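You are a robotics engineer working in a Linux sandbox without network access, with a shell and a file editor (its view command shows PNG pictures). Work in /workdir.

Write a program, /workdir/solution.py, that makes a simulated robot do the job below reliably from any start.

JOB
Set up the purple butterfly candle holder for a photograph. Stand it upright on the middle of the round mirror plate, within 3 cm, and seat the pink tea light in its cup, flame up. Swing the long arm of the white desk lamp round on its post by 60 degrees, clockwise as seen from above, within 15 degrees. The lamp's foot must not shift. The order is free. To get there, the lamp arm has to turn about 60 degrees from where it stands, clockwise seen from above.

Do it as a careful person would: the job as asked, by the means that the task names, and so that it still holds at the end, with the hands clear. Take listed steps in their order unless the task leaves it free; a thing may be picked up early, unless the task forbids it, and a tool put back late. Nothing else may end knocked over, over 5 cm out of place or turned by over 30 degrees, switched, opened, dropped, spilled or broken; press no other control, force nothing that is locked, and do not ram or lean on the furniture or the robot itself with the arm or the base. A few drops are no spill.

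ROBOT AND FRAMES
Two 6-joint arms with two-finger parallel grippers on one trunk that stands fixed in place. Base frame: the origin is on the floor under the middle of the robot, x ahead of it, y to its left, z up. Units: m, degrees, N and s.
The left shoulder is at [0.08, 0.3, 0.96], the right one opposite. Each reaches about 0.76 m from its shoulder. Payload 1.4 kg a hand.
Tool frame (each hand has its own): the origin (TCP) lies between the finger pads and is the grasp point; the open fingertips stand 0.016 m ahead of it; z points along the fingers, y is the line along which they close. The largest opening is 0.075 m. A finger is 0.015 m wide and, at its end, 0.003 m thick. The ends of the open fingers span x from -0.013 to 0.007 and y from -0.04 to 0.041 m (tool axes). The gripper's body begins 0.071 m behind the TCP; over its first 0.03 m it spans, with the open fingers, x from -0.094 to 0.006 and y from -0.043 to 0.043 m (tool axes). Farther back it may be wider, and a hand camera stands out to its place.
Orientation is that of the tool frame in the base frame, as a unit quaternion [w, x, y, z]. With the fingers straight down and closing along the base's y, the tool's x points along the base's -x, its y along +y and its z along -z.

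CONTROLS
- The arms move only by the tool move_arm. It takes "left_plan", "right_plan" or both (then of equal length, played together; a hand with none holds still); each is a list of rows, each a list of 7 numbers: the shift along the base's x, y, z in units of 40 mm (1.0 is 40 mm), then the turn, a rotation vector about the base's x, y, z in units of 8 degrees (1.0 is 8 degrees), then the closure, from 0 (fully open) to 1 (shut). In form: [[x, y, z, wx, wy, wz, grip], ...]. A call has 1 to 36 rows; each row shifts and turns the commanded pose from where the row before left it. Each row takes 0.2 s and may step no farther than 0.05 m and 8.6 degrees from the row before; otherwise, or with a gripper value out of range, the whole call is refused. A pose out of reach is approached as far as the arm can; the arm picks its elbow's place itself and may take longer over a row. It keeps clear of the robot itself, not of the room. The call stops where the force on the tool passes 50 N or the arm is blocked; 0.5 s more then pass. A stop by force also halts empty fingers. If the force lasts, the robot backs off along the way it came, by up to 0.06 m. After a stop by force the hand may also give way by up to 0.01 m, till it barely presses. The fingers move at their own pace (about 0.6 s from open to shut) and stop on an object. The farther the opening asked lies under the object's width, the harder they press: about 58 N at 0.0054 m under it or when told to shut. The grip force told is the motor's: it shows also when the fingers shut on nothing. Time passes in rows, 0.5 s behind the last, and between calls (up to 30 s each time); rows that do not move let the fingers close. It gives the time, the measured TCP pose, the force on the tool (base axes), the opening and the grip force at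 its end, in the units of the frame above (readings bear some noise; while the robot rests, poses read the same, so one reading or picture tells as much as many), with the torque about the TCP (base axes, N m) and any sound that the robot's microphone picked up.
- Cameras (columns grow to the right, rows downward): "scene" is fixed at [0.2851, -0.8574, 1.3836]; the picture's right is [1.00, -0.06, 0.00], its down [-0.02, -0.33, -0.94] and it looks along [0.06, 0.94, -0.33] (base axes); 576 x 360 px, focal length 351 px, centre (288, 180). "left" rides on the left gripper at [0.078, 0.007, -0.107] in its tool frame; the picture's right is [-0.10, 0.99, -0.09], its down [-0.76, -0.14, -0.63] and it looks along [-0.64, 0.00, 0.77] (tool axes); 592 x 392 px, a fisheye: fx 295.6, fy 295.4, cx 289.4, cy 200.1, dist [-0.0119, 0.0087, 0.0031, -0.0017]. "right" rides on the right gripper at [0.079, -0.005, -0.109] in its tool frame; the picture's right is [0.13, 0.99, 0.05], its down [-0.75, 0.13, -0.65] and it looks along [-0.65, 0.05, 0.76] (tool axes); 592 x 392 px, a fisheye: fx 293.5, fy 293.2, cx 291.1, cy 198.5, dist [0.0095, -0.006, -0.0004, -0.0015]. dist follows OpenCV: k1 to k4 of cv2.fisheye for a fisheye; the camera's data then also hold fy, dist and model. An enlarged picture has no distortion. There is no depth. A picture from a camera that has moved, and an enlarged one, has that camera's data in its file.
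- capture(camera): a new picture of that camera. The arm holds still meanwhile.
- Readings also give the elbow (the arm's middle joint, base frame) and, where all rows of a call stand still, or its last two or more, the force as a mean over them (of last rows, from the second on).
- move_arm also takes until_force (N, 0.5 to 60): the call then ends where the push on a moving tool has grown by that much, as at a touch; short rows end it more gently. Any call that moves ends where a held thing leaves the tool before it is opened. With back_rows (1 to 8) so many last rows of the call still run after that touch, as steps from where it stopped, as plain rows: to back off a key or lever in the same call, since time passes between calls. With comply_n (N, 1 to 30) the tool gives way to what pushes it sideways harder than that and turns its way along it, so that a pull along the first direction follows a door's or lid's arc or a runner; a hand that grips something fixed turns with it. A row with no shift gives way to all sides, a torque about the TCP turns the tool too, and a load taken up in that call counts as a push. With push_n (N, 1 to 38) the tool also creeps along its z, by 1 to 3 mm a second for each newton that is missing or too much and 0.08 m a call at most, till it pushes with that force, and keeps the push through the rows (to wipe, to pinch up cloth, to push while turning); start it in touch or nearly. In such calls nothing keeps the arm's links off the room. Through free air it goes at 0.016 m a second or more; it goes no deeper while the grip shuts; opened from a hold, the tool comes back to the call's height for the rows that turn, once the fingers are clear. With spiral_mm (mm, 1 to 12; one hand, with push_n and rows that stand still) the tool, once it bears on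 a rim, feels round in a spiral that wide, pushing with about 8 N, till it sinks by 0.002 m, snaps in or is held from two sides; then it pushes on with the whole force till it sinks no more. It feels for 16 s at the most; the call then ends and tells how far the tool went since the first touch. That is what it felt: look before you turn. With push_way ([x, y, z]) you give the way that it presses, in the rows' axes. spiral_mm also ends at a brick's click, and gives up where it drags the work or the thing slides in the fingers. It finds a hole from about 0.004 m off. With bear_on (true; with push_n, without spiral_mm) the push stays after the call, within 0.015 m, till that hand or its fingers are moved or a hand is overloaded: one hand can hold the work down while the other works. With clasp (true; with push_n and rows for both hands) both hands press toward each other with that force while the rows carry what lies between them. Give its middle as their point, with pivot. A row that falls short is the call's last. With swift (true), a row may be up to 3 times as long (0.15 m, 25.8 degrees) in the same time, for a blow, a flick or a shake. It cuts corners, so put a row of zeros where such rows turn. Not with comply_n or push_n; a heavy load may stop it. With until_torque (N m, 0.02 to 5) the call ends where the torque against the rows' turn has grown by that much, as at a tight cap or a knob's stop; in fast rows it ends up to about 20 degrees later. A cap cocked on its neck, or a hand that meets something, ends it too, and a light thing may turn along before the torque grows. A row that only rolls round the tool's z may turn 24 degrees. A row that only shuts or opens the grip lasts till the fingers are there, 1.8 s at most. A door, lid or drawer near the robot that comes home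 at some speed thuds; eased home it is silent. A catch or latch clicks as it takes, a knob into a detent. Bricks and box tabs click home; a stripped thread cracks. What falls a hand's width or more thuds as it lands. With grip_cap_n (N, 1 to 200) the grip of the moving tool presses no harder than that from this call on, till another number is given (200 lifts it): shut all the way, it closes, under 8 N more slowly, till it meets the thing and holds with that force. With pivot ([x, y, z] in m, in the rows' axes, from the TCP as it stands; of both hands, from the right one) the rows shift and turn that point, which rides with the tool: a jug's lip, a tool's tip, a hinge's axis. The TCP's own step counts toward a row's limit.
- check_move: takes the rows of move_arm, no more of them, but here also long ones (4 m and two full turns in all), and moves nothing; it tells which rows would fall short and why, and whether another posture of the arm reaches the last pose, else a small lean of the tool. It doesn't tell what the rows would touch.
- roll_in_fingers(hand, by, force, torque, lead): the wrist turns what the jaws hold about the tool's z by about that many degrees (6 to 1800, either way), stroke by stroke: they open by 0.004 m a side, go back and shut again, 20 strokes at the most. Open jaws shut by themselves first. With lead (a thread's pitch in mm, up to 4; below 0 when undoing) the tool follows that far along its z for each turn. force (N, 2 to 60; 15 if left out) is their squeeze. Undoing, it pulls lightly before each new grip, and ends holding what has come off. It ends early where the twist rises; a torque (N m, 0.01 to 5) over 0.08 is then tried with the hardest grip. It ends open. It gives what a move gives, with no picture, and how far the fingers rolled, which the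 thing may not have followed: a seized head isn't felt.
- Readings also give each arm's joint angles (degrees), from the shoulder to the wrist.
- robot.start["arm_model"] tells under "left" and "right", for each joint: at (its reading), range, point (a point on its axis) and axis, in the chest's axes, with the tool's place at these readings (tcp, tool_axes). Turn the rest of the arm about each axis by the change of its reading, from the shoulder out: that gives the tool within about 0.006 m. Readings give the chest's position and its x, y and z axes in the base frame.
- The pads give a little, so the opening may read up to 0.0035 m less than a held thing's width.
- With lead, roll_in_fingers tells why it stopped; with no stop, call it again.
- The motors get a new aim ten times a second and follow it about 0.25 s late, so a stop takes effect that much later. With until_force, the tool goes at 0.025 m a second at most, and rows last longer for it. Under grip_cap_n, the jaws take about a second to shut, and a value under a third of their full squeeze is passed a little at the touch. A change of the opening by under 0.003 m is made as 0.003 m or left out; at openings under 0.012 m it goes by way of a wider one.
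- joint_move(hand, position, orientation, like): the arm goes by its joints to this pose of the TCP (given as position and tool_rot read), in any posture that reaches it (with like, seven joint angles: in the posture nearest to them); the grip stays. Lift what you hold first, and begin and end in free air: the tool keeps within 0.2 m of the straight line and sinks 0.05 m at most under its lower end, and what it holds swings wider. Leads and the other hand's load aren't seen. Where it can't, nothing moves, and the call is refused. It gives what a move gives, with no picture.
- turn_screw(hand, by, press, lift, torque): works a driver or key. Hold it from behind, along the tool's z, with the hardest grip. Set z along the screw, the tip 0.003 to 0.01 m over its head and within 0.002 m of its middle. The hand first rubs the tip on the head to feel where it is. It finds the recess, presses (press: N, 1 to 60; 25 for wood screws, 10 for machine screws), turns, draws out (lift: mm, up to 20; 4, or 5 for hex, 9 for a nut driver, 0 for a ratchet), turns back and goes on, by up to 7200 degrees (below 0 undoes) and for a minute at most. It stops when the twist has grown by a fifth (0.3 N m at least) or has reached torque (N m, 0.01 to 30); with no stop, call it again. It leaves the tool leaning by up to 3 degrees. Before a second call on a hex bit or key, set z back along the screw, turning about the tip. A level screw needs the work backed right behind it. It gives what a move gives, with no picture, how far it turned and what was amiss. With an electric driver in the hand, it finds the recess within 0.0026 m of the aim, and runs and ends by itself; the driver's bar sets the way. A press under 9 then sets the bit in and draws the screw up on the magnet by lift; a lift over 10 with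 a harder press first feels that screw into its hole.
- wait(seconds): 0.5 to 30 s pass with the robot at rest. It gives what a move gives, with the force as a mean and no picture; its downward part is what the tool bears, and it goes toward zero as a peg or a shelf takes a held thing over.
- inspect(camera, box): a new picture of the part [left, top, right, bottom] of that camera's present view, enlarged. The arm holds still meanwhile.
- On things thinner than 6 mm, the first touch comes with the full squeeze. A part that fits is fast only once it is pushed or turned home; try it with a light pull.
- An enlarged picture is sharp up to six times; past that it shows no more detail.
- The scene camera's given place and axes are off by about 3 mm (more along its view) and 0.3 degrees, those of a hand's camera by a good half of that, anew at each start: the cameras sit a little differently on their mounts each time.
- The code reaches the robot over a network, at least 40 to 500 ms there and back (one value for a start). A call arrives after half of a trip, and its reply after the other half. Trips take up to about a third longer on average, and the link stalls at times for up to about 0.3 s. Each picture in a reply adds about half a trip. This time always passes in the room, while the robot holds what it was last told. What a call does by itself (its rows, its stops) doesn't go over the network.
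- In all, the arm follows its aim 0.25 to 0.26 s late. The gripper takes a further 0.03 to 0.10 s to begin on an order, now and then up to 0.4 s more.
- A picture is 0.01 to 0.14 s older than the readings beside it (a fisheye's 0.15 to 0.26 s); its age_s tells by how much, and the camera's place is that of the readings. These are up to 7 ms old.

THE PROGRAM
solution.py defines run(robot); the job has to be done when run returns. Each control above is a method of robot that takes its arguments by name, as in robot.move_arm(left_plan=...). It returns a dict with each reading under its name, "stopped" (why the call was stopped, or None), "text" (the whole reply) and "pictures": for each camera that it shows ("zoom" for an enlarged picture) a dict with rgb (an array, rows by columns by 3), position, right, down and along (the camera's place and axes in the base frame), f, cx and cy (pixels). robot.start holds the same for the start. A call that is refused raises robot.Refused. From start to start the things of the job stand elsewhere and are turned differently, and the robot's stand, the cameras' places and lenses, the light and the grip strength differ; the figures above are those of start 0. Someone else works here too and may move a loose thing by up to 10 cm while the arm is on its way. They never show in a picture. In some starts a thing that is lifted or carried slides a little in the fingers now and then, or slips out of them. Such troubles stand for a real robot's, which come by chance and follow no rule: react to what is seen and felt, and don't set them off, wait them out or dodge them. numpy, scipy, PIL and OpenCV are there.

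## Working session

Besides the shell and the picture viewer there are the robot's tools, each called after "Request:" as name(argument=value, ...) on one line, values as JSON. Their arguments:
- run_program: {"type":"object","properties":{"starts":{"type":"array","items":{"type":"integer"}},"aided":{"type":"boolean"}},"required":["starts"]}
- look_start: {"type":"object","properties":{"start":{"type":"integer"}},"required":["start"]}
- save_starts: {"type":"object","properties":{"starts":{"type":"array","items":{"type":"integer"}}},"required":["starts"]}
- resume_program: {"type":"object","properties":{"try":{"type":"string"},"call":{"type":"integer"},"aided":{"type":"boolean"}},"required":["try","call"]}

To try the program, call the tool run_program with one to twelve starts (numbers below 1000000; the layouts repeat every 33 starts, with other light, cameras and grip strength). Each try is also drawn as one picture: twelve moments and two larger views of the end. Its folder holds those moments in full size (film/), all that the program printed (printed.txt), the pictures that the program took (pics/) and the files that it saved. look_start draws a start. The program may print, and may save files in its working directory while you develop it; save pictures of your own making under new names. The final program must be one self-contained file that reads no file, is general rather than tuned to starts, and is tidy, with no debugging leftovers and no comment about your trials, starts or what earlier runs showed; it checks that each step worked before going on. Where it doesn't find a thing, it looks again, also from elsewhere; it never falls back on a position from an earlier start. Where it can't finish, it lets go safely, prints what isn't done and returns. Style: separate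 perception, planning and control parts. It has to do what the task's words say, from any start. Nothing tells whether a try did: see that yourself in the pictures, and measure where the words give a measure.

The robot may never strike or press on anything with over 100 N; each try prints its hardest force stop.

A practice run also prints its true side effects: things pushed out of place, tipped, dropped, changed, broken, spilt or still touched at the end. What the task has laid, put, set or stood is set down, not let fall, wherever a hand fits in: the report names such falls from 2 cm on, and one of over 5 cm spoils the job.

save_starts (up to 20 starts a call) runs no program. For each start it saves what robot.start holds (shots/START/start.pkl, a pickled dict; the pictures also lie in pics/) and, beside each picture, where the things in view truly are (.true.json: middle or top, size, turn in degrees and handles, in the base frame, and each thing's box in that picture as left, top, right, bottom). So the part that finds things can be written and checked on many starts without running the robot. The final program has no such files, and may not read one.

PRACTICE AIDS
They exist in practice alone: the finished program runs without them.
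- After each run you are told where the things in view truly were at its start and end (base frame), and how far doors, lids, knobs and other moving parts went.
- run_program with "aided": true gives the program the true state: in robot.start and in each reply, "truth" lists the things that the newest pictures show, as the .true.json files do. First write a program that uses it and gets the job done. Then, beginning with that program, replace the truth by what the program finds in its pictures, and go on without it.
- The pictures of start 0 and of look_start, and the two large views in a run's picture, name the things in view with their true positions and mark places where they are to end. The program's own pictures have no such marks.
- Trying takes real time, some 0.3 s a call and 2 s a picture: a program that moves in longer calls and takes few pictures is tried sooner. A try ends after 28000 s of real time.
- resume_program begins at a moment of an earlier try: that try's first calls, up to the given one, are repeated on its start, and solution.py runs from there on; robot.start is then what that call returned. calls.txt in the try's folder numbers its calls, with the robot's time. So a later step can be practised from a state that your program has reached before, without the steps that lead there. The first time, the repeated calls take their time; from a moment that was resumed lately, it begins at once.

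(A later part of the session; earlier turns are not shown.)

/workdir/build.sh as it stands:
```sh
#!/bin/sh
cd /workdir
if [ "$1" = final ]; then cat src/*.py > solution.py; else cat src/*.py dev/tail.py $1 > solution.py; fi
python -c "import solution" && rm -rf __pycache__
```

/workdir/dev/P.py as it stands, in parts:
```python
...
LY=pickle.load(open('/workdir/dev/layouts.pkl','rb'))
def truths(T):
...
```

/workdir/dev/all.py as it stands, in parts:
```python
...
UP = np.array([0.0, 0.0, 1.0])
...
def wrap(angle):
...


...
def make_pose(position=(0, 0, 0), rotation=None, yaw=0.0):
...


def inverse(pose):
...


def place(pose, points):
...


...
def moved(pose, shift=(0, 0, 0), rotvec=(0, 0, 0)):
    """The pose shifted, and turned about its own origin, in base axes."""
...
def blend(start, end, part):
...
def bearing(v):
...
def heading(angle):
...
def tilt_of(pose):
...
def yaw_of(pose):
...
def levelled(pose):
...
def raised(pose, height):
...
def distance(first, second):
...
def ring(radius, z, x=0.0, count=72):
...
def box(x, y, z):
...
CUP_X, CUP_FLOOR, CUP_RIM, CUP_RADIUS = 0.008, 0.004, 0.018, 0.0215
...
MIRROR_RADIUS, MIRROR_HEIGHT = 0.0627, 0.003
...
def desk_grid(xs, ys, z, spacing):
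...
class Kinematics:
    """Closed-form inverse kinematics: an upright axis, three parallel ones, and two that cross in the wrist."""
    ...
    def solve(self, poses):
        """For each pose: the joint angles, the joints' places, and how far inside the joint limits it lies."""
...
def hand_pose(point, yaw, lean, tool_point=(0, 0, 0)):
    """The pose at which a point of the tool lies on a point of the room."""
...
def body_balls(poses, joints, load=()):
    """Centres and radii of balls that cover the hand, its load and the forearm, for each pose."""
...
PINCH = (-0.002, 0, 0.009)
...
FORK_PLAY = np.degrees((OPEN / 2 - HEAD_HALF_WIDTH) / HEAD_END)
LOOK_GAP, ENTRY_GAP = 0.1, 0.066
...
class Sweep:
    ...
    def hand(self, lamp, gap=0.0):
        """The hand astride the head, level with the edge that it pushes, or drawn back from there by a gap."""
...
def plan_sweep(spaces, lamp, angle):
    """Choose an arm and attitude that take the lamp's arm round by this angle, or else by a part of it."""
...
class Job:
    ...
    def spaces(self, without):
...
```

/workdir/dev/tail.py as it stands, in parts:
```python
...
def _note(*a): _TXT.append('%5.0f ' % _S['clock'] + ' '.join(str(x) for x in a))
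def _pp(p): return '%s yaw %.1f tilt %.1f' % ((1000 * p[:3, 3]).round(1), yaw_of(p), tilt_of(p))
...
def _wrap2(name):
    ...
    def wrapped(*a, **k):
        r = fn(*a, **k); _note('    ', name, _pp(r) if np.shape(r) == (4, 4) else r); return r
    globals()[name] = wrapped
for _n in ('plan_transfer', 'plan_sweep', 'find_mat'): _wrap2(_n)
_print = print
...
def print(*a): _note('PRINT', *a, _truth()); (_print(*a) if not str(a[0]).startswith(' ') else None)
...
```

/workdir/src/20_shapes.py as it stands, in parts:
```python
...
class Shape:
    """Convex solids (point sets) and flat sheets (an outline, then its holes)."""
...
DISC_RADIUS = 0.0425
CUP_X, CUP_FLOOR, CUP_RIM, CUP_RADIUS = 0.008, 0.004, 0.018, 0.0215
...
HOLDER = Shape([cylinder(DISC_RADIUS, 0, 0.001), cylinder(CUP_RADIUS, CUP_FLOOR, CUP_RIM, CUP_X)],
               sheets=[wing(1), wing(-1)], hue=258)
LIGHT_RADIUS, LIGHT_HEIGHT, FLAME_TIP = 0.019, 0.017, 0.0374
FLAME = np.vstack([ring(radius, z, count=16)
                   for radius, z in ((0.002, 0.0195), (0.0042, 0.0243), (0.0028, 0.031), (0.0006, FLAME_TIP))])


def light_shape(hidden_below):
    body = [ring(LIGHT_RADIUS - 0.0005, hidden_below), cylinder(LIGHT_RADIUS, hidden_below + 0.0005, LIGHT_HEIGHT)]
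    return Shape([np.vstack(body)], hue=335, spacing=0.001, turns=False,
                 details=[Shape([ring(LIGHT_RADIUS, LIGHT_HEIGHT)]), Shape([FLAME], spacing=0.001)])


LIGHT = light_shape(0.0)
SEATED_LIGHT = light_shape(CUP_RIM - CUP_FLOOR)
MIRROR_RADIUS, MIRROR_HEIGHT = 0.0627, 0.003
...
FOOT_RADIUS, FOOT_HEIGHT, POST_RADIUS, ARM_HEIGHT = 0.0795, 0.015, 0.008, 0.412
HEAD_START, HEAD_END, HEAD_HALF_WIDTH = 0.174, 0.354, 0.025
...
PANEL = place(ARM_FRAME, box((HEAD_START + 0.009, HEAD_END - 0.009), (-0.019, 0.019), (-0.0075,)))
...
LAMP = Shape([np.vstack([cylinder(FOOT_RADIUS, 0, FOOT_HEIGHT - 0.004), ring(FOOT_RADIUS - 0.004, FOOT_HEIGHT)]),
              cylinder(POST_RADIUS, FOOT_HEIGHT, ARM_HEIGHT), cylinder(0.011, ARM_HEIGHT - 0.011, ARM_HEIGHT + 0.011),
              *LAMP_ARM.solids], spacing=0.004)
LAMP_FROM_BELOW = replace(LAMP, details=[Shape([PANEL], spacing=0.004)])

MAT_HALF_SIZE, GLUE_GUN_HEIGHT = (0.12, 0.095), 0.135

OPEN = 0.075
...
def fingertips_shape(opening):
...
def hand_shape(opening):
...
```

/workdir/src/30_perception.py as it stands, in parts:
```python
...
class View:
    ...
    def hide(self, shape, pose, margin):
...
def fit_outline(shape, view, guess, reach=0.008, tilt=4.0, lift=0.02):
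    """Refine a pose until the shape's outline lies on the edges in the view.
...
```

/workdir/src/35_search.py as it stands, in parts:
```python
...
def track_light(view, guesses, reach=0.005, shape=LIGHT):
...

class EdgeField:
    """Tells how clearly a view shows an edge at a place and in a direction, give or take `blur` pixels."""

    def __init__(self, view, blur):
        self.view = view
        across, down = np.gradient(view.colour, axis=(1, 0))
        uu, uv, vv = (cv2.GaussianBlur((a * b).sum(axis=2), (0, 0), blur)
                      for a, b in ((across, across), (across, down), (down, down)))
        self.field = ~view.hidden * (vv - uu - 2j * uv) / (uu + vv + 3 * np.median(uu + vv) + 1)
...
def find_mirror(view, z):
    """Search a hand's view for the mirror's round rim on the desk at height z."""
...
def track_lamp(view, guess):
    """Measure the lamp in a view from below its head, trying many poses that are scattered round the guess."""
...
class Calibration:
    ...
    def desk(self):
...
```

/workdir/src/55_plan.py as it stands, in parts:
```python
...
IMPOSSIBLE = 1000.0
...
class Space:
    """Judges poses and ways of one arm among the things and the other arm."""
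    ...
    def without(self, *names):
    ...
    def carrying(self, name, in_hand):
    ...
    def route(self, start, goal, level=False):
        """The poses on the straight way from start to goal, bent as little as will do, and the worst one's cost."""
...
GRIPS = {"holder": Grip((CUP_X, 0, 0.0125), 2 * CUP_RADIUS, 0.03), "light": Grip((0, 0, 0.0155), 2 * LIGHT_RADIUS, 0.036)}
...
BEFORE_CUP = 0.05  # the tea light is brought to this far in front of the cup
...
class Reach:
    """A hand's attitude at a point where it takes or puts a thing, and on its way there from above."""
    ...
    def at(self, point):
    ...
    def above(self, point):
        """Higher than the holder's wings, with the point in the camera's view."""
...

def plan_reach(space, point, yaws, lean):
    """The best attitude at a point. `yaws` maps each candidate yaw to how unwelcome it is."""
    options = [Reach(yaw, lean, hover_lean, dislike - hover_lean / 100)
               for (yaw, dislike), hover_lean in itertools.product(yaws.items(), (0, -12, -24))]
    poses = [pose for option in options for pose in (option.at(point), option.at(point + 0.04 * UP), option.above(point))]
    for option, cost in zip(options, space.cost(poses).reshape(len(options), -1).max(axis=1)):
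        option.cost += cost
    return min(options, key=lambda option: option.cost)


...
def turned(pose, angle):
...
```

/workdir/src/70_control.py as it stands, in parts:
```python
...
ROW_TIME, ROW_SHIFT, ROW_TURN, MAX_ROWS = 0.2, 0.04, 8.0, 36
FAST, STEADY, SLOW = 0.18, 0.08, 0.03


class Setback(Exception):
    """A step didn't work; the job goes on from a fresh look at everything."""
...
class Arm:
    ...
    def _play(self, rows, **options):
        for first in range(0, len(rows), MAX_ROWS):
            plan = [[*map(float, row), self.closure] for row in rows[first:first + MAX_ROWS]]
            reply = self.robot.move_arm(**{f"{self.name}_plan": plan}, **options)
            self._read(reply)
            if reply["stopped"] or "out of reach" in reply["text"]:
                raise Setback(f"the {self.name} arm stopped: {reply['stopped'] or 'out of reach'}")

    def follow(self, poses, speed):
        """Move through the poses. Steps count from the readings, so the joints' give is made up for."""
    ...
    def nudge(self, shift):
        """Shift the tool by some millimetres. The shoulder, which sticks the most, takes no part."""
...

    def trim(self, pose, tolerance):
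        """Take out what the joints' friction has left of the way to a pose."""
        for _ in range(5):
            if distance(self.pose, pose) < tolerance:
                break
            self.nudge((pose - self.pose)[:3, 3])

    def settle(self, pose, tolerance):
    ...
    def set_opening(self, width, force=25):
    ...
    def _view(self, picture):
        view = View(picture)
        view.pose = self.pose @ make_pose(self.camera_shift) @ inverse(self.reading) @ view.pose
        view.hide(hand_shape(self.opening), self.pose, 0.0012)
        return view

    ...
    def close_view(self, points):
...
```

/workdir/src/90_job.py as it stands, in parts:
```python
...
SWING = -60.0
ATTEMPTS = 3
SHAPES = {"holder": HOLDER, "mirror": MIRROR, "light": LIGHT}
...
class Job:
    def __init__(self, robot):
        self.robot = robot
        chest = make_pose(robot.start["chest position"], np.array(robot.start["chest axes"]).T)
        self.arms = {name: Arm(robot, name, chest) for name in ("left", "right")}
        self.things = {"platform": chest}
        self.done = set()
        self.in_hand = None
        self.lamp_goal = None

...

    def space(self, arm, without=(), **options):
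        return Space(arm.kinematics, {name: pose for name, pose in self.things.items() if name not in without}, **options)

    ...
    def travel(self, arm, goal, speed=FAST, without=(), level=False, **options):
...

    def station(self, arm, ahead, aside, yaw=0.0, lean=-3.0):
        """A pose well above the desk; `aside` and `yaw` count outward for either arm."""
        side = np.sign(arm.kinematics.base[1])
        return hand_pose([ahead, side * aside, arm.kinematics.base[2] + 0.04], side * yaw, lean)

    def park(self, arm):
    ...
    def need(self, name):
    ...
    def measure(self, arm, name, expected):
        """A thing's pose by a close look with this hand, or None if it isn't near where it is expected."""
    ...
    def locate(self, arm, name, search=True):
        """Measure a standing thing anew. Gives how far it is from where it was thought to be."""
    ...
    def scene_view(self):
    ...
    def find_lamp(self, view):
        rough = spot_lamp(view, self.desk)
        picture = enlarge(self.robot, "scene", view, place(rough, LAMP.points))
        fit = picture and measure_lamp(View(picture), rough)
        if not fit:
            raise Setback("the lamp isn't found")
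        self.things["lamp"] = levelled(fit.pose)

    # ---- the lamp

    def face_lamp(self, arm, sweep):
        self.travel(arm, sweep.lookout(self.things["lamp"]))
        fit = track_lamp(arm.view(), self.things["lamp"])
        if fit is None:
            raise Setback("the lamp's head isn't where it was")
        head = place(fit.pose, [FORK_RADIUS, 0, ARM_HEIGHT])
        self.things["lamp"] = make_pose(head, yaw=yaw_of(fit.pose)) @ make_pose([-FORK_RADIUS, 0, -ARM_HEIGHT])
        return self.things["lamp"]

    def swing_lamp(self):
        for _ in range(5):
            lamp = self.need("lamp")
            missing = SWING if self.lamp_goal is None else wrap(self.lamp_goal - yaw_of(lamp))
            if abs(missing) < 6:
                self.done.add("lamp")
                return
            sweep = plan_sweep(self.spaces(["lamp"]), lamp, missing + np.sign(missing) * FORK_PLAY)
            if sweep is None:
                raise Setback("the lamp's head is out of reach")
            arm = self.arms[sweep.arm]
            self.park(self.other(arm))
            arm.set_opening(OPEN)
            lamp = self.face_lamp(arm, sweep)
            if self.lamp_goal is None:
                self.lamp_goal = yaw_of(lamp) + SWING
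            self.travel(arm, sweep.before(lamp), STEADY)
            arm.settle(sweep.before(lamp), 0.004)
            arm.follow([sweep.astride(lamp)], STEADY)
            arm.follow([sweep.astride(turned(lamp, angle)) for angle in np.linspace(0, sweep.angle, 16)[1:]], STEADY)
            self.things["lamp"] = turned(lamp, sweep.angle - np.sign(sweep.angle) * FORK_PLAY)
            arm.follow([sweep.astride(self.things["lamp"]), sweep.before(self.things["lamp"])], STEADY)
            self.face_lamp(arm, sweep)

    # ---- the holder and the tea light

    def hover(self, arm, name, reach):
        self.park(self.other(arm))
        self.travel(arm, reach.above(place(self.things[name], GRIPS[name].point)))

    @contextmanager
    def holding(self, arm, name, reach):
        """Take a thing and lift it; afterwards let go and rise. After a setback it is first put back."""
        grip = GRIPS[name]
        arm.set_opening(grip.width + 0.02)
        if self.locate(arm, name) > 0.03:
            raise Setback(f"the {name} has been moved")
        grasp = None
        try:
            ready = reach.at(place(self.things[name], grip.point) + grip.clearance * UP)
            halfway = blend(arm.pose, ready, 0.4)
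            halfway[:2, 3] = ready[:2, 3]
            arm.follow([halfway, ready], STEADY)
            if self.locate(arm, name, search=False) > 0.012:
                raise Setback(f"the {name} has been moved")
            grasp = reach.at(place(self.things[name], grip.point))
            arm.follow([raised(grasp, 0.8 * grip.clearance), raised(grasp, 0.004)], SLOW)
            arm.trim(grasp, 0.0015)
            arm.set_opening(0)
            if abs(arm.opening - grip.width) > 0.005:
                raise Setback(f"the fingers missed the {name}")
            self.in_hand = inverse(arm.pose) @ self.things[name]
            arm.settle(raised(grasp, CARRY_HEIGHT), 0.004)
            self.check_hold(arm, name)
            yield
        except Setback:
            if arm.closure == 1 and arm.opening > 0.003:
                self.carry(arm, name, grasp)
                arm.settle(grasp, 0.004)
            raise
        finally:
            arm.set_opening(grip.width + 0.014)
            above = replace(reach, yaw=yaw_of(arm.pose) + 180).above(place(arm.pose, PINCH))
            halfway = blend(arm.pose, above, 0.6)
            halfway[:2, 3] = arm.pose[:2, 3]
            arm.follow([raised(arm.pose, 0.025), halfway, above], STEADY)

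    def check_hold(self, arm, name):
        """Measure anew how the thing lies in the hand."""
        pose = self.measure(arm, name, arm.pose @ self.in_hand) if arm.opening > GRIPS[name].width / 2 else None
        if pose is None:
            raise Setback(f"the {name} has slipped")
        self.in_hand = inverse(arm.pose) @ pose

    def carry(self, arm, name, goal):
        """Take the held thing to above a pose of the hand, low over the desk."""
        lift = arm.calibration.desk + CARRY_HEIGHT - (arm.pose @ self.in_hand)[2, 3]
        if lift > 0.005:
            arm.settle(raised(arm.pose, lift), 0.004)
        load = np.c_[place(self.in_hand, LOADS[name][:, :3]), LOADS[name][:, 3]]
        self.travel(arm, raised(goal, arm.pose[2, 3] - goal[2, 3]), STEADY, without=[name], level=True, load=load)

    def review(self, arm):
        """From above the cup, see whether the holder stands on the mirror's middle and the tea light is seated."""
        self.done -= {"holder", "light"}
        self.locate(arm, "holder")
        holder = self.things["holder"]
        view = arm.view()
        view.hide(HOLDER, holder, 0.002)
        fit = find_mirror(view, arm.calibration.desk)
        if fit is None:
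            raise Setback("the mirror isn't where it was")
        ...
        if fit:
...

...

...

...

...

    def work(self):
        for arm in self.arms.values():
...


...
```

```bash
cd /workdir/dev && python - <<'E'
from P import *
st=pickle.load(open(f'/workdir/shots/0/start.pkl','rb')); ch=make_pose(st['chest position'])
K={h:Kinematics(st['arm_model'][h],ch) for h in('left','right')}
print(K['left'].base,K['left'].lengths,K['left'].wrist)
for lean in (20,12,5,-2,-8,-15,-25):
    o=[]
    for yaw in (0,30,60,90,180):
        r=np.arange(.05,.8,.005); sl=K['left'].solve([hand_pose([K['left'].base[0]+x,.3,.775],yaw,lean,PINCH) for x in r])[2]
        o.append('%d: %.3f-%.3f'%(yaw,r[sl>3].min(),r[sl>3].max()))
    print(lean,o)
for s in (2,3,13,29,30,18,4):
    T,z=truths(LY[s]); print(s,*['%s %s %.0f L%.2f R%.2f |'%(k[0],T[k][:2,3],yaw_of(T[k]),*[np.linalg.norm((T[k][:3,3]-K[h].base)[:2]) for h in K]) for k in ('holder','mirror','light')])
E
cd ..; python dev/tr.py 014_start4 | grep -B6 -A1 "out of reach" | head -40
```

```text
[0.06 0.3  0.96] [0.02  0.264 0.252 0.074] [-0.044  0.    -0.166]
 200 #140 l holding>trim>nudge 2 [481.1 261.8 792.5] w58
 202 #141 l holding>set_opening 3 [481.2 260.9 792.9] w36
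 203 #142 l holding>settle 3 [477.4 261.3 814.2] w36
 204 #143 l holding>settle>trim>nudge 3 [483.8 260.2 824.7] w36
 204 #144 pic 52 l holding>check_hold TRUE L [485 263 818] y171.0 t0
 204 track_light 52 0.1s [499.1 262.8 799.6] yaw 0.1 tilt 0.6 sup 0.85 len 0.16
 210 #145 l carry>travel 25 [409.1 13.9 834.1] w36 left hand out of reach, approached as far as the arm can: row 24 (row 24: joint 4 at its end (1 is at the shoulder); short by 0.01 m and 3.0 degrees)
 215 #146 l holding>carry>travel 22 [480.6 262.4 831.9] w36
 216 #147 l holding>settle 4 [482.9 261.6 795.6] w36
 217 #148 l holding>settle>trim>nudge 2 [481.4 261.4 792.8] w36
 218 #149 l holding>set_opening 3 [481.1 261.2 792.3] w52
 221 #150 l holding 11 [470.8 249.2 905.3] w52
 221 PRINT Setback: the left arm stopped: out of reach. TRUE [104. 260. -20.6] tilt 0
 224 #151 l park>travel 14 [228.9 337.1 1009.5] w52Traceback (most recent call last):
  File "<stdin>", line 9, in <module>
    return umr_minimum(a, axis, None, out, keepdims, initial, where)
ValueError: zero-size array to reduction operation minimum which has no identity
```

```bash
cd /workdir && python - <<'E'
p='src/55_plan.py'; s=open(p).read()
old=s[s.index('def plan_reach'):s.index('FORK = ')]
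new='''def plan_reach(space, point, yaws, lean, before=0.0):
    """The best attitude at a point that is come to from `before` it. `yaws` maps yaws to how unwelcome they are."""
    options = [Reach(yaw, lean, hover_lean, dislike - hover_lean / 100)
               for (yaw, dislike), hover_lean in itertools.product(yaws.items(), (0, -12, -24))]
    poses = [[option.at(point), option.at(point + 0.04 * UP), option.at(point + before + 0.025 * UP), option.above(point)]
             for option in options]
    for option, cost in zip(options, space.cost(np.vstack(poses)).reshape(len(options), -1).max(axis=1)):
        option.cost += cost
    return min(options, key=lambda option: option.cost)


def yaws_at_cup(holder):
    """The yaws of a hand at which its fingers pass the holder's wings."""
    return {yaw_of(holder) + skew: (skew / 25) ** 2 for skew in range(-30, 31, 10)}


ANY_YAW = {yaw: (yaw / 120) ** 2 for yaw in range(-180, 180, 15)}
LEANS = (12, 5, -2, -8)


@dataclass
class Transfer:
    """Which arm takes a thing to a goal pose, and the hand's attitudes at both ends."""
    arm: str
    pick: Reach
    put: Reach
    goal: np.ndarray
    cost: float


def transfers(spaces, name, goals, into=None):
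    """The ways of taking a thing to one of the goals, each a pose and a cost; `into` is the holder, if it is the goal."""
    grip, options = GRIPS[name], []
    for (arm, space), lean in itertools.product(spaces.items(), LEANS):
        thing = space.things[name]
        start = place(thing, grip.point)
        pick = plan_reach(space.without(name), start, yaws_at_cup(thing) if name == "holder" else ANY_YAW, lean)
        for goal, dislike in goals if pick.cost < IMPOSSIBLE else []:
            end = place(goal, grip.point)
            if into is None:
                put = plan_reach(space.without(name), end, {pick.yaw + yaw_of(goal) - yaw_of(thing): 0}, lean)
            else:
                put = plan_reach(space.without(name, "holder"), end, yaws_at_cup(into), lean, BEFORE_CUP * into[:3, 0])
            stretch = np.linalg.norm([start, end] - space.kinematics.base, axis=1).sum()
            cost = pick.cost + put.cost + dislike + stretch + (1 - lean / LEANS[0]) ** 2
            options.append(Transfer(arm, pick, put, goal, cost))
    return sorted(options, key=lambda option: option.cost)


def best_transfer(spaces, name, goals, into=None):
    """The best of the transfers with the way between their ends counted in, or None."""
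    best, limit = None, IMPOSSIBLE
    for option in transfers(spaces, name, goals, into):
        if option.cost >= limit:
            break
        space, grip = spaces[option.arm], GRIPS[name]
        grasp = option.pick.at(place(space.things[name], grip.point))
        end = option.put.at(place(option.goal, grip.point) + (0 if into is None else BEFORE_CUP * into[:3, 0]))
        end[2, 3] = grasp[2, 3]
        loaded = space.carrying(name, inverse(grasp) @ space.things[name])
        option.cost += loaded.route(raised(grasp, grip.lift), raised(end, grip.lift), level=True)[1] / 2
        if option.cost < limit:
            best, limit = option, option.cost
    return best


def seat_of(holder):
    return holder @ make_pose([CUP_X, 0, CUP_FLOOR])


def plan_holder(spaces, things):
    """Take the holder onto the mirror, turned so that an arm can well bring the tea light afterwards."""
    goals = []
    for yaw in range(-60, 91, 15):
        goal = make_pose(things["mirror"][:3, 3] + MIRROR_HEIGHT * UP, yaw=yaw)
        dislike = (yaw / 90) ** 2
        if "light" in things:
            sequels = transfers(spaces, "light", [(seat_of(goal), 0)], goal)
            behind = abs(bearing(place(inverse(goal), things["light"][:3, 3])))
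            dislike += min([20] + [sequel.cost for sequel in sequels]) + (behind / 140) ** 2
        goals.append((goal, dislike))
    return best_transfer(spaces, "holder", goals)


def plan_light(spaces, things):
    return best_transfer(spaces, "light", [(seat_of(things["holder"]), 0)], things["holder"])


def plan_handover(spaces, things, name):
    """Take a thing to a free spot of the desk that both arms reach."""
    others = [things[other][:2, 3] for other in ("holder", "mirror", "light") if other in things and other != name]
    spots = desk_grid((0.26, 0.35), (-0.12, 0.13), things["mirror"][2, 3], 0.04).reshape(-1, 3)
    return best_transfer(spaces, name, [(make_pose(spot, yaw=yaw_of(things[name])), (spot[1] / 0.08) ** 2 + 10 * spot[0])
                                        for spot in spots if cdist([spot[:2]], others).min() > 0.115])


'''
open(p,'w').write(s.replace(old,new))
E
cat > dev/t14.py <<'E'
from P import *
rng=np.random.default_rng(int(sys.argv[2]) if len(sys.argv)>2 else 0); D=float(sys.argv[1])
def sh(t): return '| None' if t is None else '| %.1f %s %d %.0f %.0f'%(t.cost,t.arm[0],t.pick.lean,t.pick.yaw,t.put.yaw)
for s in range(33):
    st=pickle.load(open(f'/workdir/shots/{s}/start.pkl','rb')); T,z=truths(LY[s]); ch=make_pose(st['chest position'])
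    K={h:Kinematics(st['arm_model'][h],ch) for h in('left','right')}
    W=dict(T,platform=ch); W['lamp']=turned(W['lamp'],-60)
    if 'silicone glue mat' in LY[s]: m=LY[s]['silicone glue mat']; W['mat']=make_pose(m['centre'],yaw=m['yaw'])
    sp={h:Space(K[h],W) for h in K}; o=[]; t=time.time()
    a=plan_holder(sp,W); o.append(sh(a))
    if a is None:
        a=plan_handover(sp,W,'holder'); o.append(sh(a)+str(a.goal[:2,3])); W['holder']=a.goal
        a=plan_holder(sp,W); o.append(sh(a))
    W['holder']=a.goal
    b=plan_light(sp,W); o.append(sh(b))
    print(s,*o,'%.1fs'%(time.time()-t))
E
cd dev && time python t14.py 0
```

```text
0 | 1.8 l 12 -2 30 | 0.6 l 12 0 30 1.6s
1 | 5.5 r 12 14 0 | 7.8 l 12 -120 0 1.9s
2 | None | 3.4 r 12 -9 -9[0.26 0.  ] | 2.8 l 12 -9 60 | 1.5 l 12 60 60 3.1s
3 | 2.6 l 12 32 0 | 15.1 l 5 60 0 1.6s
4 | 3.2 r 5 11 15 | 1.5 l 5 0 15 1.4s
5 | 2.1 r 12 15 0 | 1.0 l 12 45 0 1.6s
6 | 2.6 r 12 3 0 | 1.6 l 5 -75 0 1.7s
7 | 2.6 r 12 2 15 | 1.5 l 5 15 25 1.7s
8 | 2.1 r 12 3 30 | 1.0 l 12 60 30 1.7s
9 | 1.8 r 12 -6 15 | 0.9 l 12 -30 15 1.6s
10 | 2.1 r 12 -14 15 | 1.2 l 12 75 15 1.5s
11 | 2.1 r 12 15 0 | 0.7 l 12 0 0 1.7s
12 | 1.8 r 12 -10 15 | 0.7 l 12 0 15 1.5s
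13 | 3.5 r -2 25 30 | 0.7 l 12 0 30 1.5s
14 | 1.9 r 12 -16 45 | 0.8 l 12 0 45 1.5s
15 | 3.3 r 12 6 30 | 2.3 l 12 105 30 1.6s
16 | 2.6 r 12 11 -15 | 1.9 l 5 60 -15 1.7s
17 | 1.8 r 12 11 30 | 0.8 l 12 0 30 1.5s
18 | 3.4 r 5 7 60 | 1.1 l 12 0 60 1.3s
19 | 2.9 r 12 -15 15 | 2.2 l 12 -75 15 1.7s
20 | 1.9 r 12 -11 15 | 0.9 l 12 45 15 1.6s
21 | 2.7 r 12 -14 0 | 2.3 l 5 30 0 1.8s
22 | 2.3 r 12 -8 15 | 1.2 l 12 -75 15 1.6s
23 | 2.2 l 12 13 60 | 0.8 l 12 30 60 1.6s
24 | 2.0 l 12 21 0 | 0.8 l 12 45 0 1.7s
25 | 2.3 r 12 -6 45 | 1.3 l 12 45 45 1.6s
26 | 2.6 r 5 20 15 | 0.8 l 12 0 15 1.6s
27 | 3.4 r 12 -13 15 | 2.5 l 12 -105 15 1.5s
28 | 2.8 r 5 -7 15 | 1.1 l 12 -60 15 1.6s
29 | 4.1 r 5 -19 -30 | 6.3 l -2 0 -30 1.9s
30 | 6.0 r -8 11 15 | 0.9 l 12 0 15 1.5s
31 | 2.6 r 12 -6 30 | 1.7 l 12 75 30 1.6s
32 | 5.2 r 12 -12 15 | 5.1 l 12 -120 15 1.7s
real	0m55.676s
user	0m54.961s
sys	0m0.388s
```

```bash
cd /workdir && python - <<'E'
p='src/70_control.py'; s=open(p).read()
s=s.replace('''            if reply["stopped"] or "out of reach" in reply["text"]:
                raise Setback(f"the {self.name} arm stopped: {reply['stopped'] or 'out of reach'}")
''','''            if reply["stopped"]:
                raise Setback(f"the {self.name} arm stopped: {reply['stopped']}")
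''')
s=s.replace('''    def trim(self, pose, tolerance):
        """Take out what the joints' friction has left of the way to a pose."""
        for _ in range(5):''','''    def trim(self, pose, tolerance, tries=5):
        """Take out what the joints' friction has left of the way to a pose."""
        for _ in range(tries):''')
s=s.replace("view.hide(hand_shape(self.opening), self.pose, 0.0012)","view.hide(hand_shape(self.opening + PAD_GIVE * (self.closure == 1)), self.pose, 0.0012)")
s=s.replace("FAST, STEADY, SLOW = 0.18, 0.08, 0.03\n","FAST, STEADY, SLOW = 0.18, 0.08, 0.03\nPAD_GIVE = 0.005\n")
open(p,'w').write(s)

p='src/20_shapes.py'; s=open(p).read()
s=s.replace('''FLAME = np.vstack([ring(radius, z, count=16)
                   for radius, z in ((0.002, 0.0195), (0.0042, 0.0243), (0.0028, 0.031), (0.0006, FLAME_TIP))])
''','''FLAME_RINGS = ((0.002, 0.0195), (0.0042, 0.0243), (0.0028, 0.031), (0.0006, FLAME_TIP))
FLAME = Shape([np.vstack([ring(radius, z, count=16) for radius, z in FLAME_RINGS])], spacing=0.001, turns=False)
''').replace("Shape([FLAME], spacing=0.001)","FLAME")
s=s.replace('''LAMP_FROM_BELOW = replace(LAMP, details=[Shape([PANEL], spacing=0.004)])
''','''LAMP_FROM_BELOW = replace(LAMP, details=[Shape([PANEL], spacing=0.004)])
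AROUND_LAMP_ARM = box((0, HEAD_END + 0.02), (-0.05, 0.05), (ARM_HEIGHT - 0.05, ARM_HEIGHT + 0.03))
''')
open(p,'w').write(s)

p='src/35_search.py'; s=open(p).read()
s=s.replace('''class EdgeField:''','''def flame_offset(view, light):
    """How far to the side the flame is seen from where it would be, were the tea light at this pose."""
    fit = fit_outline(FLAME, view, light, 0.003, tilt=0.0, lift=0.0)
    return distance(fit.pose, light) if fit.support > 0.4 else np.inf


class EdgeField:''')
open(p,'w').write(s)

p='src/90_job.py'; s=open(p).read()
a=s.index('    def space(self'); b=s.index('    def station(')
s=s[:a]+'''    def travel(self, arm, goal, speed=FAST, load=None):
        """Go to a pose by a free way; with a load, by a level one."""
        other = self.other(arm)
        space = replace(self.spaces[arm.name], other_arm=body_balls(other.pose[None], other.kinematics.solve([other.pose])[1]))
        if load:
            space = space.carrying(load, self.in_hand)
        way, cost = space.route(arm.pose, goal, level=bool(load))
        if cost > max(2 * IMPOSSIBLE, space.cost([arm.pose])[0]):
            raise Setback(f"the {arm.name} arm finds no free way")
        arm.follow(way, speed)

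'''+s[b:]
s=s.replace('''        self.done = set()
''','''        self.spaces = {name: Space(arm.kinematics, self.things) for name, arm in self.arms.items()}
        self.done = set()
''')
a=s.index('    # ---- the lamp')
s=s[:a]+'''    # ---- the lamp

    def face_lamp(self, arm, sweep):
        """Bring a hand in front of the lamp's head, and measure the lamp from there."""
        lamp = self.things["lamp"]
        self.travel(arm, sweep.hand(lamp, LOOK_GAP))
        fit = track_lamp(arm.close_view(place(lamp, AROUND_LAMP_ARM)), lamp)
        if fit is None:
            raise Setback("the lamp's head isn't where it was")
        end = make_pose([HEAD_END, 0, ARM_HEIGHT])
        self.things["lamp"] = levelled(fit.pose @ end) @ inverse(end)
        return self.things["lamp"]

    def push_lamp(self, sweep):
        """Straddle the head's end with open fingers and take it round the post."""
        arm = self.arms[sweep.arm]
        self.park(self.other(arm))
        arm.set_opening(OPEN)
        lamp = self.face_lamp(arm, sweep)
        arm.settle(sweep.hand(lamp, ENTRY_GAP), 0.004)
        try:
            arm.settle(sweep.hand(lamp), 0.006)
            arm.follow([sweep.hand(turned(lamp, angle)) for angle in np.linspace(0, sweep.angle, 16)[1:]], STEADY)
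            self.things["lamp"] = turned(lamp, sweep.angle - np.sign(sweep.angle) * FORK_PLAY)
            arm.follow([sweep.hand(self.things["lamp"])], STEADY)
        finally:
            arm.follow([moved(arm.pose, LOOK_GAP * heading(bearing((arm.pose - lamp)[:3, 3])))], STEADY)
        self.park(arm)

    def swing_lamp(self):
        if self.lamp_goal is None:
            self.lamp_goal = turned(self.need("lamp"), SWING)
        for _ in range(5):
            missing = wrap(yaw_of(self.lamp_goal) - yaw_of(self.need("lamp")))
            print('   lamp missing', missing, distance(self.lamp_goal, self.things["lamp"]))
            if abs(missing) < 7:
                self.done.add("lamp")
                return
            sweep = plan_sweep(self.spaces, self.things["lamp"], missing + np.sign(missing) * FORK_PLAY)
            if sweep is None:
                raise Setback("the lamp's head is out of reach")
            self.push_lamp(sweep)
            self.find_lamp(self.scene_view())

    # ---- the holder and the tea light

    def hover(self, arm, name, reach):
        self.park(self.other(arm))
        self.travel(arm, reach.above(place(self.things[name], GRIPS[name].point)))

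    def approach(self, name, planner):
        """Hover over a thing as planned, and plan anew if it turns out to stand elsewhere."""
        for _ in range(3):
            plan = planner(self.spaces, self.things) or plan_handover(self.spaces, self.things, name)
            if plan is None:
                raise Setback(f"the {name} is out of reach")
            self.hover(self.arms[plan.arm], name, plan.pick)
            if self.locate(self.arms[plan.arm], name) < 0.02:
                return self.arms[plan.arm], plan
        raise Setback(f"the {name} doesn't stay in its place")

    @contextmanager
    def holding(self, arm, name, reach):
        """Take a thing and lift it; afterwards let go and rise. After a setback it is first put back."""
        grip, grasp = GRIPS[name], None
        arm.set_opening(grip.width + 0.02)
        try:
            ready = reach.at(place(self.things[name], grip.point) + 0.022 * UP)
            halfway = blend(arm.pose, ready, 0.4)
            halfway[:2, 3] = ready[:2, 3]
            arm.follow([halfway, ready], STEADY)
            if self.locate(arm, name, search=False) > 0.012:
                raise Setback(f"the {name} has been moved")
            grasp = reach.at(place(self.things[name], grip.point))
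            arm.follow([raised(grasp, 0.018), raised(grasp, 0.004)], SLOW)
            arm.trim(grasp, 0.0015)
            arm.set_opening(0)
            if abs(arm.opening - grip.width) > 0.005:
                raise Setback(f"the fingers missed the {name}")
            self.in_hand = inverse(arm.pose) @ self.things[name]
            arm.settle(raised(grasp, grip.lift), 0.004)
            self.check_hold(arm, name)
            yield
        except Setback:
            if arm.closure == 1 and arm.opening > 0.003:
                self.carry(arm, name, grasp)
                arm.settle(grasp, 0.004)
            raise
        finally:
            arm.set_opening(grip.width + 0.014)
            above = replace(reach, yaw=yaw_of(arm.pose) + 180).above(place(arm.pose, PINCH))
            halfway = blend(arm.pose, above, 0.6)
            halfway[:2, 3] = arm.pose[:2, 3]
            arm.follow([raised(arm.pose, 0.025), halfway, above], STEADY)

    def check_hold(self, arm, name):
        """Measure anew how the thing lies in the hand."""
        pose = self.measure(arm, name, arm.pose @ self.in_hand) if arm.opening > GRIPS[name].width / 2 else None
        if pose is None:
            raise Setback(f"the {name} has slipped")
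        self.in_hand = inverse(arm.pose) @ pose

    def carry(self, arm, name, goal):
        """Take the held thing to above a pose of the hand, low over the desk."""
        lift = arm.calibration.desk + GRIPS[name].lift - (arm.pose @ self.in_hand)[2, 3]
        if lift > 0.005:
            arm.settle(raised(arm.pose, lift), 0.004)
        self.travel(arm, raised(goal, arm.pose[2, 3] - goal[2, 3]), STEADY, load=name)

    def locate_mirror(self, arm, holder):
        """Measure the mirror by its rim, round the holder at this pose."""
        view = arm.view()
        view.hide(HOLDER, holder, 0.002)
        fit = find_mirror(view, arm.calibration.desk)
        if fit is None:
            raise Setback("the mirror isn't where it was")
        self.things["mirror"] = levelled(fit.pose)
        return self.things["mirror"]

    def review(self, arm):
        """From above the cup, see whether the holder stands on the mirror's middle and the tea light is seated."""
        self.done -= {"holder", "light"}
        self.locate(arm, "holder")
        holder = self.things["holder"]
        if distance(holder, self.locate_mirror(arm, holder)) < 0.018:
            self.done.add("holder")
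        seat = seat_of(holder)
        fit = track_light(arm.close_view(place(seat, 1.3 * LIGHT.points)), [seat], shape=SEATED_LIGHT)
        if fit:
            print('   seat', (1000 * (fit.pose - seat)[:3, 3]).round(1), tilt_of(fit.pose))
        if fit and tilt_of(fit.pose) < 8 and distance(fit.pose, seat) < 0.006:
            self.done.add("light")

    def set_down(self, arm, name, goal):
        """Stand the held thing at a pose; one on the mirror is corrected by sight."""
        on_mirror = distance(goal, self.things["mirror"]) < MIRROR_RADIUS
        self.carry(arm, name, goal @ inverse(self.in_hand))
        self.check_hold(arm, name)
        arm.settle(raised(goal, 0.01) @ inverse(self.in_hand), 0.004)
        if on_mirror:
            shift = (self.locate_mirror(arm, arm.pose @ self.in_hand) - goal)[:3, 3] * [1, 1, 0]
            if np.linalg.norm(shift) > 0.04:
                raise Setback("the mirror has been moved")
            goal = moved(goal, shift)
            arm.settle(raised(goal, 0.008) @ inverse(self.in_hand), 0.004)
        arm.trim(goal @ inverse(self.in_hand), 0.002, tries=3)
        self.things[name] = levelled(arm.pose @ self.in_hand)

    def stand_holder(self):
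        self.need("holder"), self.need("mirror")
        arm, plan = self.approach("holder", plan_holder)
        with self.holding(arm, "holder", plan.pick):
            self.set_down(arm, "holder", plan.goal)
        self.review(arm)

    def lower_into_cup(self, arm):
        """Lower the held tea light, keeping it over the cup's middle by sight. Tells whether it went in."""
        free = place(inverse(self.in_hand), fingertips_shape(arm.opening).points)[:, 2].min()
        for _ in range(20):
            light, holder = arm.pose @ self.in_hand, self.things["holder"]
            view = arm.close_view(np.vstack([place(holder, 1.15 * HOLDER.solids[0]), place(light, FLAME.points)]))
            slid = flame_offset(view, light)
            view.hide(LIGHT, light, 0.001)
            fit = fit_outline(HOLDER, view, holder, 0.004, tilt=0.5)
            off = light[:3, 3] - place(fit.pose, [CUP_X, 0, CUP_RIM])
            print('   off', (1000 * off).round(1), 'free %.1f slid %.1f sup %.2f len %.2f' % (1000 * free, 1000 * slid, fit.support, fit.length))
            if slid > 0.0015 or fit.support < 0.4:
                return False
            self.things["holder"] = levelled(fit.pose)
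            if -off[2] > np.clip(free - 0.001, 0.005, 0.007):
                return True
            centred = np.linalg.norm(off[:2]) < 0.001 or off[2] < -0.004
            arm.nudge([-off[0], -off[1], -np.clip(off[2] - 0.001, 0.003 * centred, 0.006)])
        return False

    def insert(self, arm, reach):
        """Bring the held tea light to the front of the cup, over it, and into it."""
        def over_cup(height, ahead=0.0):
            point = place(self.things["holder"], [CUP_X + ahead, 0, CUP_RIM + height])
            return make_pose(point, yaw=reach.yaw - yaw_of(inverse(self.in_hand)) + 180) @ inverse(self.in_hand)

        for _ in range(3):
            self.carry(arm, "light", over_cup(0, BEFORE_CUP))
            self.check_hold(arm, "light")
            if self.locate(arm, "holder") > 0.04:
                raise Setback("the holder has been moved")
            arm.follow([over_cup(0.018, 0.03), over_cup(0.016)], STEADY)
            self.locate(arm, "holder", search=False)
            if self.lower_into_cup(arm):
                del self.things["light"]
                return
        raise Setback("the tea light doesn't go into the cup")

    def seat_light(self):
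        self.need("holder"), self.need("light")
        arm, plan = self.approach("light", plan_light)
        with self.holding(arm, "light", plan.pick):
            if distance(plan.goal, self.things["holder"]) > DISC_RADIUS:
                return self.set_down(arm, "light", plan.goal)
            self.insert(arm, plan.put)
        self.review(arm)

'''+s[s.index('    def work('):]
s=s.replace("ATTEMPTS = 3","ATTEMPTS = 4")
open(p,'w').write(s)
p='dev/tail.py'; s=open(p).read()
s=s.replace("('plan_transfer', 'plan_sweep', 'find_mat')","('plan_holder', 'plan_light', 'plan_handover', 'plan_sweep', 'find_mat')")
s=s.replace("_note('    ', name, _pp(r) if np.shape(r) == (4, 4) else r); return r","_note('    ', name, _pp(r) if np.shape(r) == (4, 4) else '%s lean %d yaws %.0f %.0f hover %d cost %.1f goal %s' % (r.arm, r.pick.lean, r.pick.yaw, r.put.yaw, r.pick.hover_lean, r.cost, _pp(r.goal)) if isinstance(r, Transfer) else r); return r")
open(p,'w').write(s)
E
./build.sh
```

```text
(no output)
```

Request:
run_program(starts=[0,6,9], aided=true)

```text
start 0: the program ran to its end; ended at 397 s after 192 calls; force stops 0; side effects: plain holder is still touched; picture: runs/017_start0/film.png
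truly, at the start (base frame, m): plain butterfly candle holder middle [0.249, -0.064, 0.812], turned -92.0 degrees; mirror candle plate top [0.293, 0.089, 0.761], turned -100.0 degrees; pink battery tea light middle [0.235, 0.336, 0.777], turned -122.0 degrees; plain holder cup top [0.257, -0.064, 0.762], turned -84.0 degrees; lamp arm middle [0.7, 0.011, 1.17], turned to 50.0 degrees (shut -60.0, open 60.0); hot glue stick middle [0.537, 0.25, 0.871], turned 3.0 degrees; glue gun switch middle [0.557, 0.251, 0.891], slid to 0.0 (shut 0.0, open 0.007); hot glue stick middle [0.436, 0.419, 0.762], turned 90.0 degrees; cordless glue gun middle [0.595, 0.253, 0.824], turned 3.0 degrees; glue gun trigger middle [0.577, 0.252, 0.836], slid to -0.0 (shut 0.0, open 0.008); hot glue stick middle [0.445, 0.477, 0.762], turned 111.0 degrees; silicone glue mat middle [0.59, 0.289, 0.759], turned -94.0 degrees; glue stick tray middle [0.457, 0.094, 0.767], turned -59.0 degrees; hot glue stick middle [0.469, 0.096, 0.764], turned -59.0 degrees; hot glue stick middle [0.457, 0.092, 0.764], turned -59.0 degrees; hot glue stick middle [0.445, 0.087, 0.764], turned -59.0 degrees
truly, at the end (base frame, m): plain butterfly candle holder middle [0.228, 0.343, 1.029], turned -122.0 degrees; mirror candle plate top [0.293, 0.089, 0.761], turned -100.0 degrees; pink battery tea light middle [0.235, 0.336, 0.777], turned -122.0 degrees; plain holder cup top [0.243, 0.339, 0.981], turned -114.0 degrees; lamp arm middle [0.661, 0.228, 1.17], turned to -9.0 degrees (shut -60.0, open 60.0); hot glue stick middle [0.436, 0.419, 0.762], turned 90.0 degrees; hot glue stick middle [0.537, 0.25, 0.871], turned 3.0 degrees; hot glue stick middle [0.445, 0.477, 0.762], turned 111.0 degrees; mirror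 candle plate middle [0.293, 0.089, 0.76], turned -100.0 degrees; glue gun trigger middle [0.577, 0.252, 0.836], slid to -0.0 (shut 0.0, open 0.008); cordless glue gun middle [0.595, 0.253, 0.824], turned 3.0 degrees; hot glue stick middle [0.445, 0.087, 0.764], turned -59.0 degrees; glue stick tray middle [0.457, 0.094, 0.767], turned -59.0 degrees; hot glue stick middle [0.457, 0.092, 0.764], turned -59.0 degrees; hot glue stick middle [0.469, 0.096, 0.764], turned -59.0 degrees; silicone glue mat middle [0.59, 0.289, 0.759], turned -94.0 degrees
truly, parts that move: lamp arm turns from -60 (shut) to 60 (open) degrees: 50 at the start, -9 to 50 on the way, -9 at the end; glue gun switch slides from 0 (shut) to 7 (open) mm: 0 at the start, 0 to 0 on the way, 0 at the end; glue gun trigger slides from 0 (shut) to 8 (open) mm: -0 at the start, -0 to -0 on the way, -0 at the end
Setback: the mirror isn't where it was.
Setback: the left arm stopped: stopped in row 4 (left hand): the held thing left the tool; the commanded pose is now the measured one.
Setback: the holder isn't found.
Setback: the holder isn't found.
Setback: the holder isn't found.
Setback: the holder isn't found.
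Setback: the holder isn't found.
Setback: the holder isn't found.
Not done: {'holder', 'light'}

start 6: the program ran to its end; ended at 225 s after 146 calls; force stops 0; side effects: none; picture: runs/017_start6/film.png
truly, at the start (base frame, m): plain butterfly candle holder middle [0.305, -0.256, 0.806], turned -87.0 degrees; mirror candle plate top [0.339, 0.021, 0.755], turned -26.0 degrees; pink battery tea light middle [0.381, 0.256, 0.771], turned -144.0 degrees; plain holder cup top [0.313, -0.256, 0.756], turned -79.0 degrees; lamp arm middle [0.72, -0.059, 1.164], turned to 50.0 degrees (shut -60.0, open 60.0); hot glue stick middle [0.456, 0.385, 0.756], turned 126.0 degrees; hot glue stick middle [0.549, 0.361, 0.757], turned 172.0 degrees; glue gun trigger middle [0.591, 0.187, 0.83], slid to -0.0 (shut 0.0, open 0.008); cordless glue gun middle [0.608, 0.194, 0.818], turned 23.0 degrees; silicone glue mat middle [0.59, 0.226, 0.753], turned -74.0 degrees; hot glue stick middle [0.464, -0.045, 0.758], turned -89.0 degrees; hot glue stick middle [0.476, -0.047, 0.758], turned -89.0 degrees; hot glue stick middle [0.489, -0.049, 0.758], turned -89.0 degrees; glue stick tray middle [0.477, -0.045, 0.762], turned -89.0 degrees; mirror candle plate middle [0.339, 0.021, 0.754], turned -26.0 degrees; jewelled butterfly candle holder middle [0.531, 0.569, 0.771], turned 152.0 degrees
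truly, at the end (base frame, m): plain butterfly candle holder middle [0.336, 0.009, 0.809], turned -96.0 degrees; mirror candle plate top [0.339, 0.021, 0.755], turned -26.0 degrees; pink battery tea light middle [0.344, 0.009, 0.778], turned -46.0 degrees; plain holder cup top [0.344, 0.008, 0.759], turned -88.0 degrees; lamp arm middle [0.682, 0.161, 1.164], turned to -9.6 degrees (shut -60.0, open 60.0); hot glue stick middle [0.456, 0.385, 0.756], turned 126.0 degrees; hot glue stick middle [0.555, 0.171, 0.865], turned 23.0 degrees; hot glue stick middle [0.549, 0.361, 0.757], turned 172.0 degrees; mirror candle plate middle [0.339, 0.021, 0.754], turned -26.0 degrees; glue gun trigger middle [0.591, 0.187, 0.83], slid to -0.0 (shut 0.0, open 0.008); cordless glue gun middle [0.608, 0.194, 0.818], turned 23.0 degrees; hot glue stick middle [0.464, -0.045, 0.758], turned -89.0 degrees; hot glue stick middle [0.476, -0.047, 0.758], turned -89.0 degrees; glue stick tray middle [0.477, -0.045, 0.762], turned -89.0 degrees
truly, parts that move: lamp arm turns from -60 (shut) to 60 (open) degrees: 50 at the start, -9.6 to 50 on the way, -9.6 at the end; glue gun trigger slides from 0 (shut) to 8 (open) mm: -0 at the start, -0 to -0 on the way, -0 at the end; glue gun switch slides from 0 (shut) to 7 (open) mm: 0 at the start, 0 to 0 on the way, 0 at the end
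Setback: the mirror isn't where it was.
Not done: set()

start 9: the program ran to its end; ended at 204 s after 117 calls; force stops 0; side effects: none; picture: runs/017_start9/film.png
truly, at the start (base frame, m): plain butterfly candle holder middle [0.29, -0.258, 0.815], turned -96.0 degrees; mirror candle plate top [0.284, -0.032, 0.764], turned -106.0 degrees; pink battery tea light middle [0.339, 0.122, 0.78], turned 4.0 degrees; plain holder cup top [0.298, -0.259, 0.765], turned -88.0 degrees; lamp arm middle [0.731, -0.121, 1.173], turned to 50.0 degrees (shut -60.0, open 60.0); hot glue stick middle [0.539, 0.253, 0.766], turned 128.0 degrees; hot glue stick middle [0.562, 0.315, 0.766], turned 102.0 degrees; hot glue stick middle [0.545, 0.149, 0.874], turned -11.0 degrees; glue gun switch middle [0.565, 0.145, 0.894], slid to 0.0 (shut 0.0, open 0.007); hot glue stick middle [0.487, -0.106, 0.767], turned -85.0 degrees; cordless glue gun middle [0.602, 0.137, 0.827], turned -11.0 degrees; hot glue stick middle [0.499, -0.107, 0.767], turned -85.0 degrees; glue gun trigger middle [0.584, 0.141, 0.839], slid to -0.0 (shut 0.0, open 0.008); glue stick tray middle [0.5, -0.105, 0.77], turned -85.0 degrees; hot glue stick middle [0.511, -0.108, 0.767], turned -85.0 degrees; silicone glue mat middle [0.606, 0.174, 0.762], turned -109.0 degrees
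truly, at the end (base frame, m): plain butterfly candle holder middle [0.277, -0.024, 0.818], turned -73.0 degrees; mirror candle plate top [0.284, -0.032, 0.764], turned -106.0 degrees; pink battery tea light middle [0.285, -0.023, 0.787], turned 22.0 degrees; plain holder cup top [0.285, -0.022, 0.768], turned -65.0 degrees; lamp arm middle [0.705, 0.097, 1.173], turned to -8.5 degrees (shut -60.0, open 60.0); hot glue stick middle [0.545, 0.149, 0.874], turned -11.0 degrees; mirror candle plate middle [0.284, -0.032, 0.763], turned -106.0 degrees; hot glue stick middle [0.539, 0.253, 0.766], turned 128.0 degrees; hot glue stick middle [0.562, 0.315, 0.766], turned 102.0 degrees; hot glue stick middle [0.487, -0.106, 0.767], turned -85.0 degrees; hot glue stick middle [0.499, -0.107, 0.767], turned -85.0 degrees; glue stick tray middle [0.5, -0.105, 0.77], turned -85.0 degrees; hot glue stick middle [0.511, -0.108, 0.767], turned -85.0 degrees; cordless glue gun middle [0.602, 0.137, 0.827], turned -11.0 degrees; glue gun trigger middle [0.584, 0.141, 0.839], slid to -0.0 (shut 0.0, open 0.008)
truly, parts that move: lamp arm turns from -60 (shut) to 60 (open) degrees: 50 at the start, -8.5 to 50 on the way, -8.5 at the end; glue gun switch slides from 0 (shut) to 7 (open) mm: 0 at the start, 0 to 0 on the way, 0 at the end; glue gun trigger slides from 0 (shut) to 8 (open) mm: -0 at the start, -0 to -0 on the way, -0 at the end; spray paint button slides from 0 (shut) to 2 (open) mm: -0 at the start, -0 to -0 on the way, -0 at the end
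Not done: set()
```

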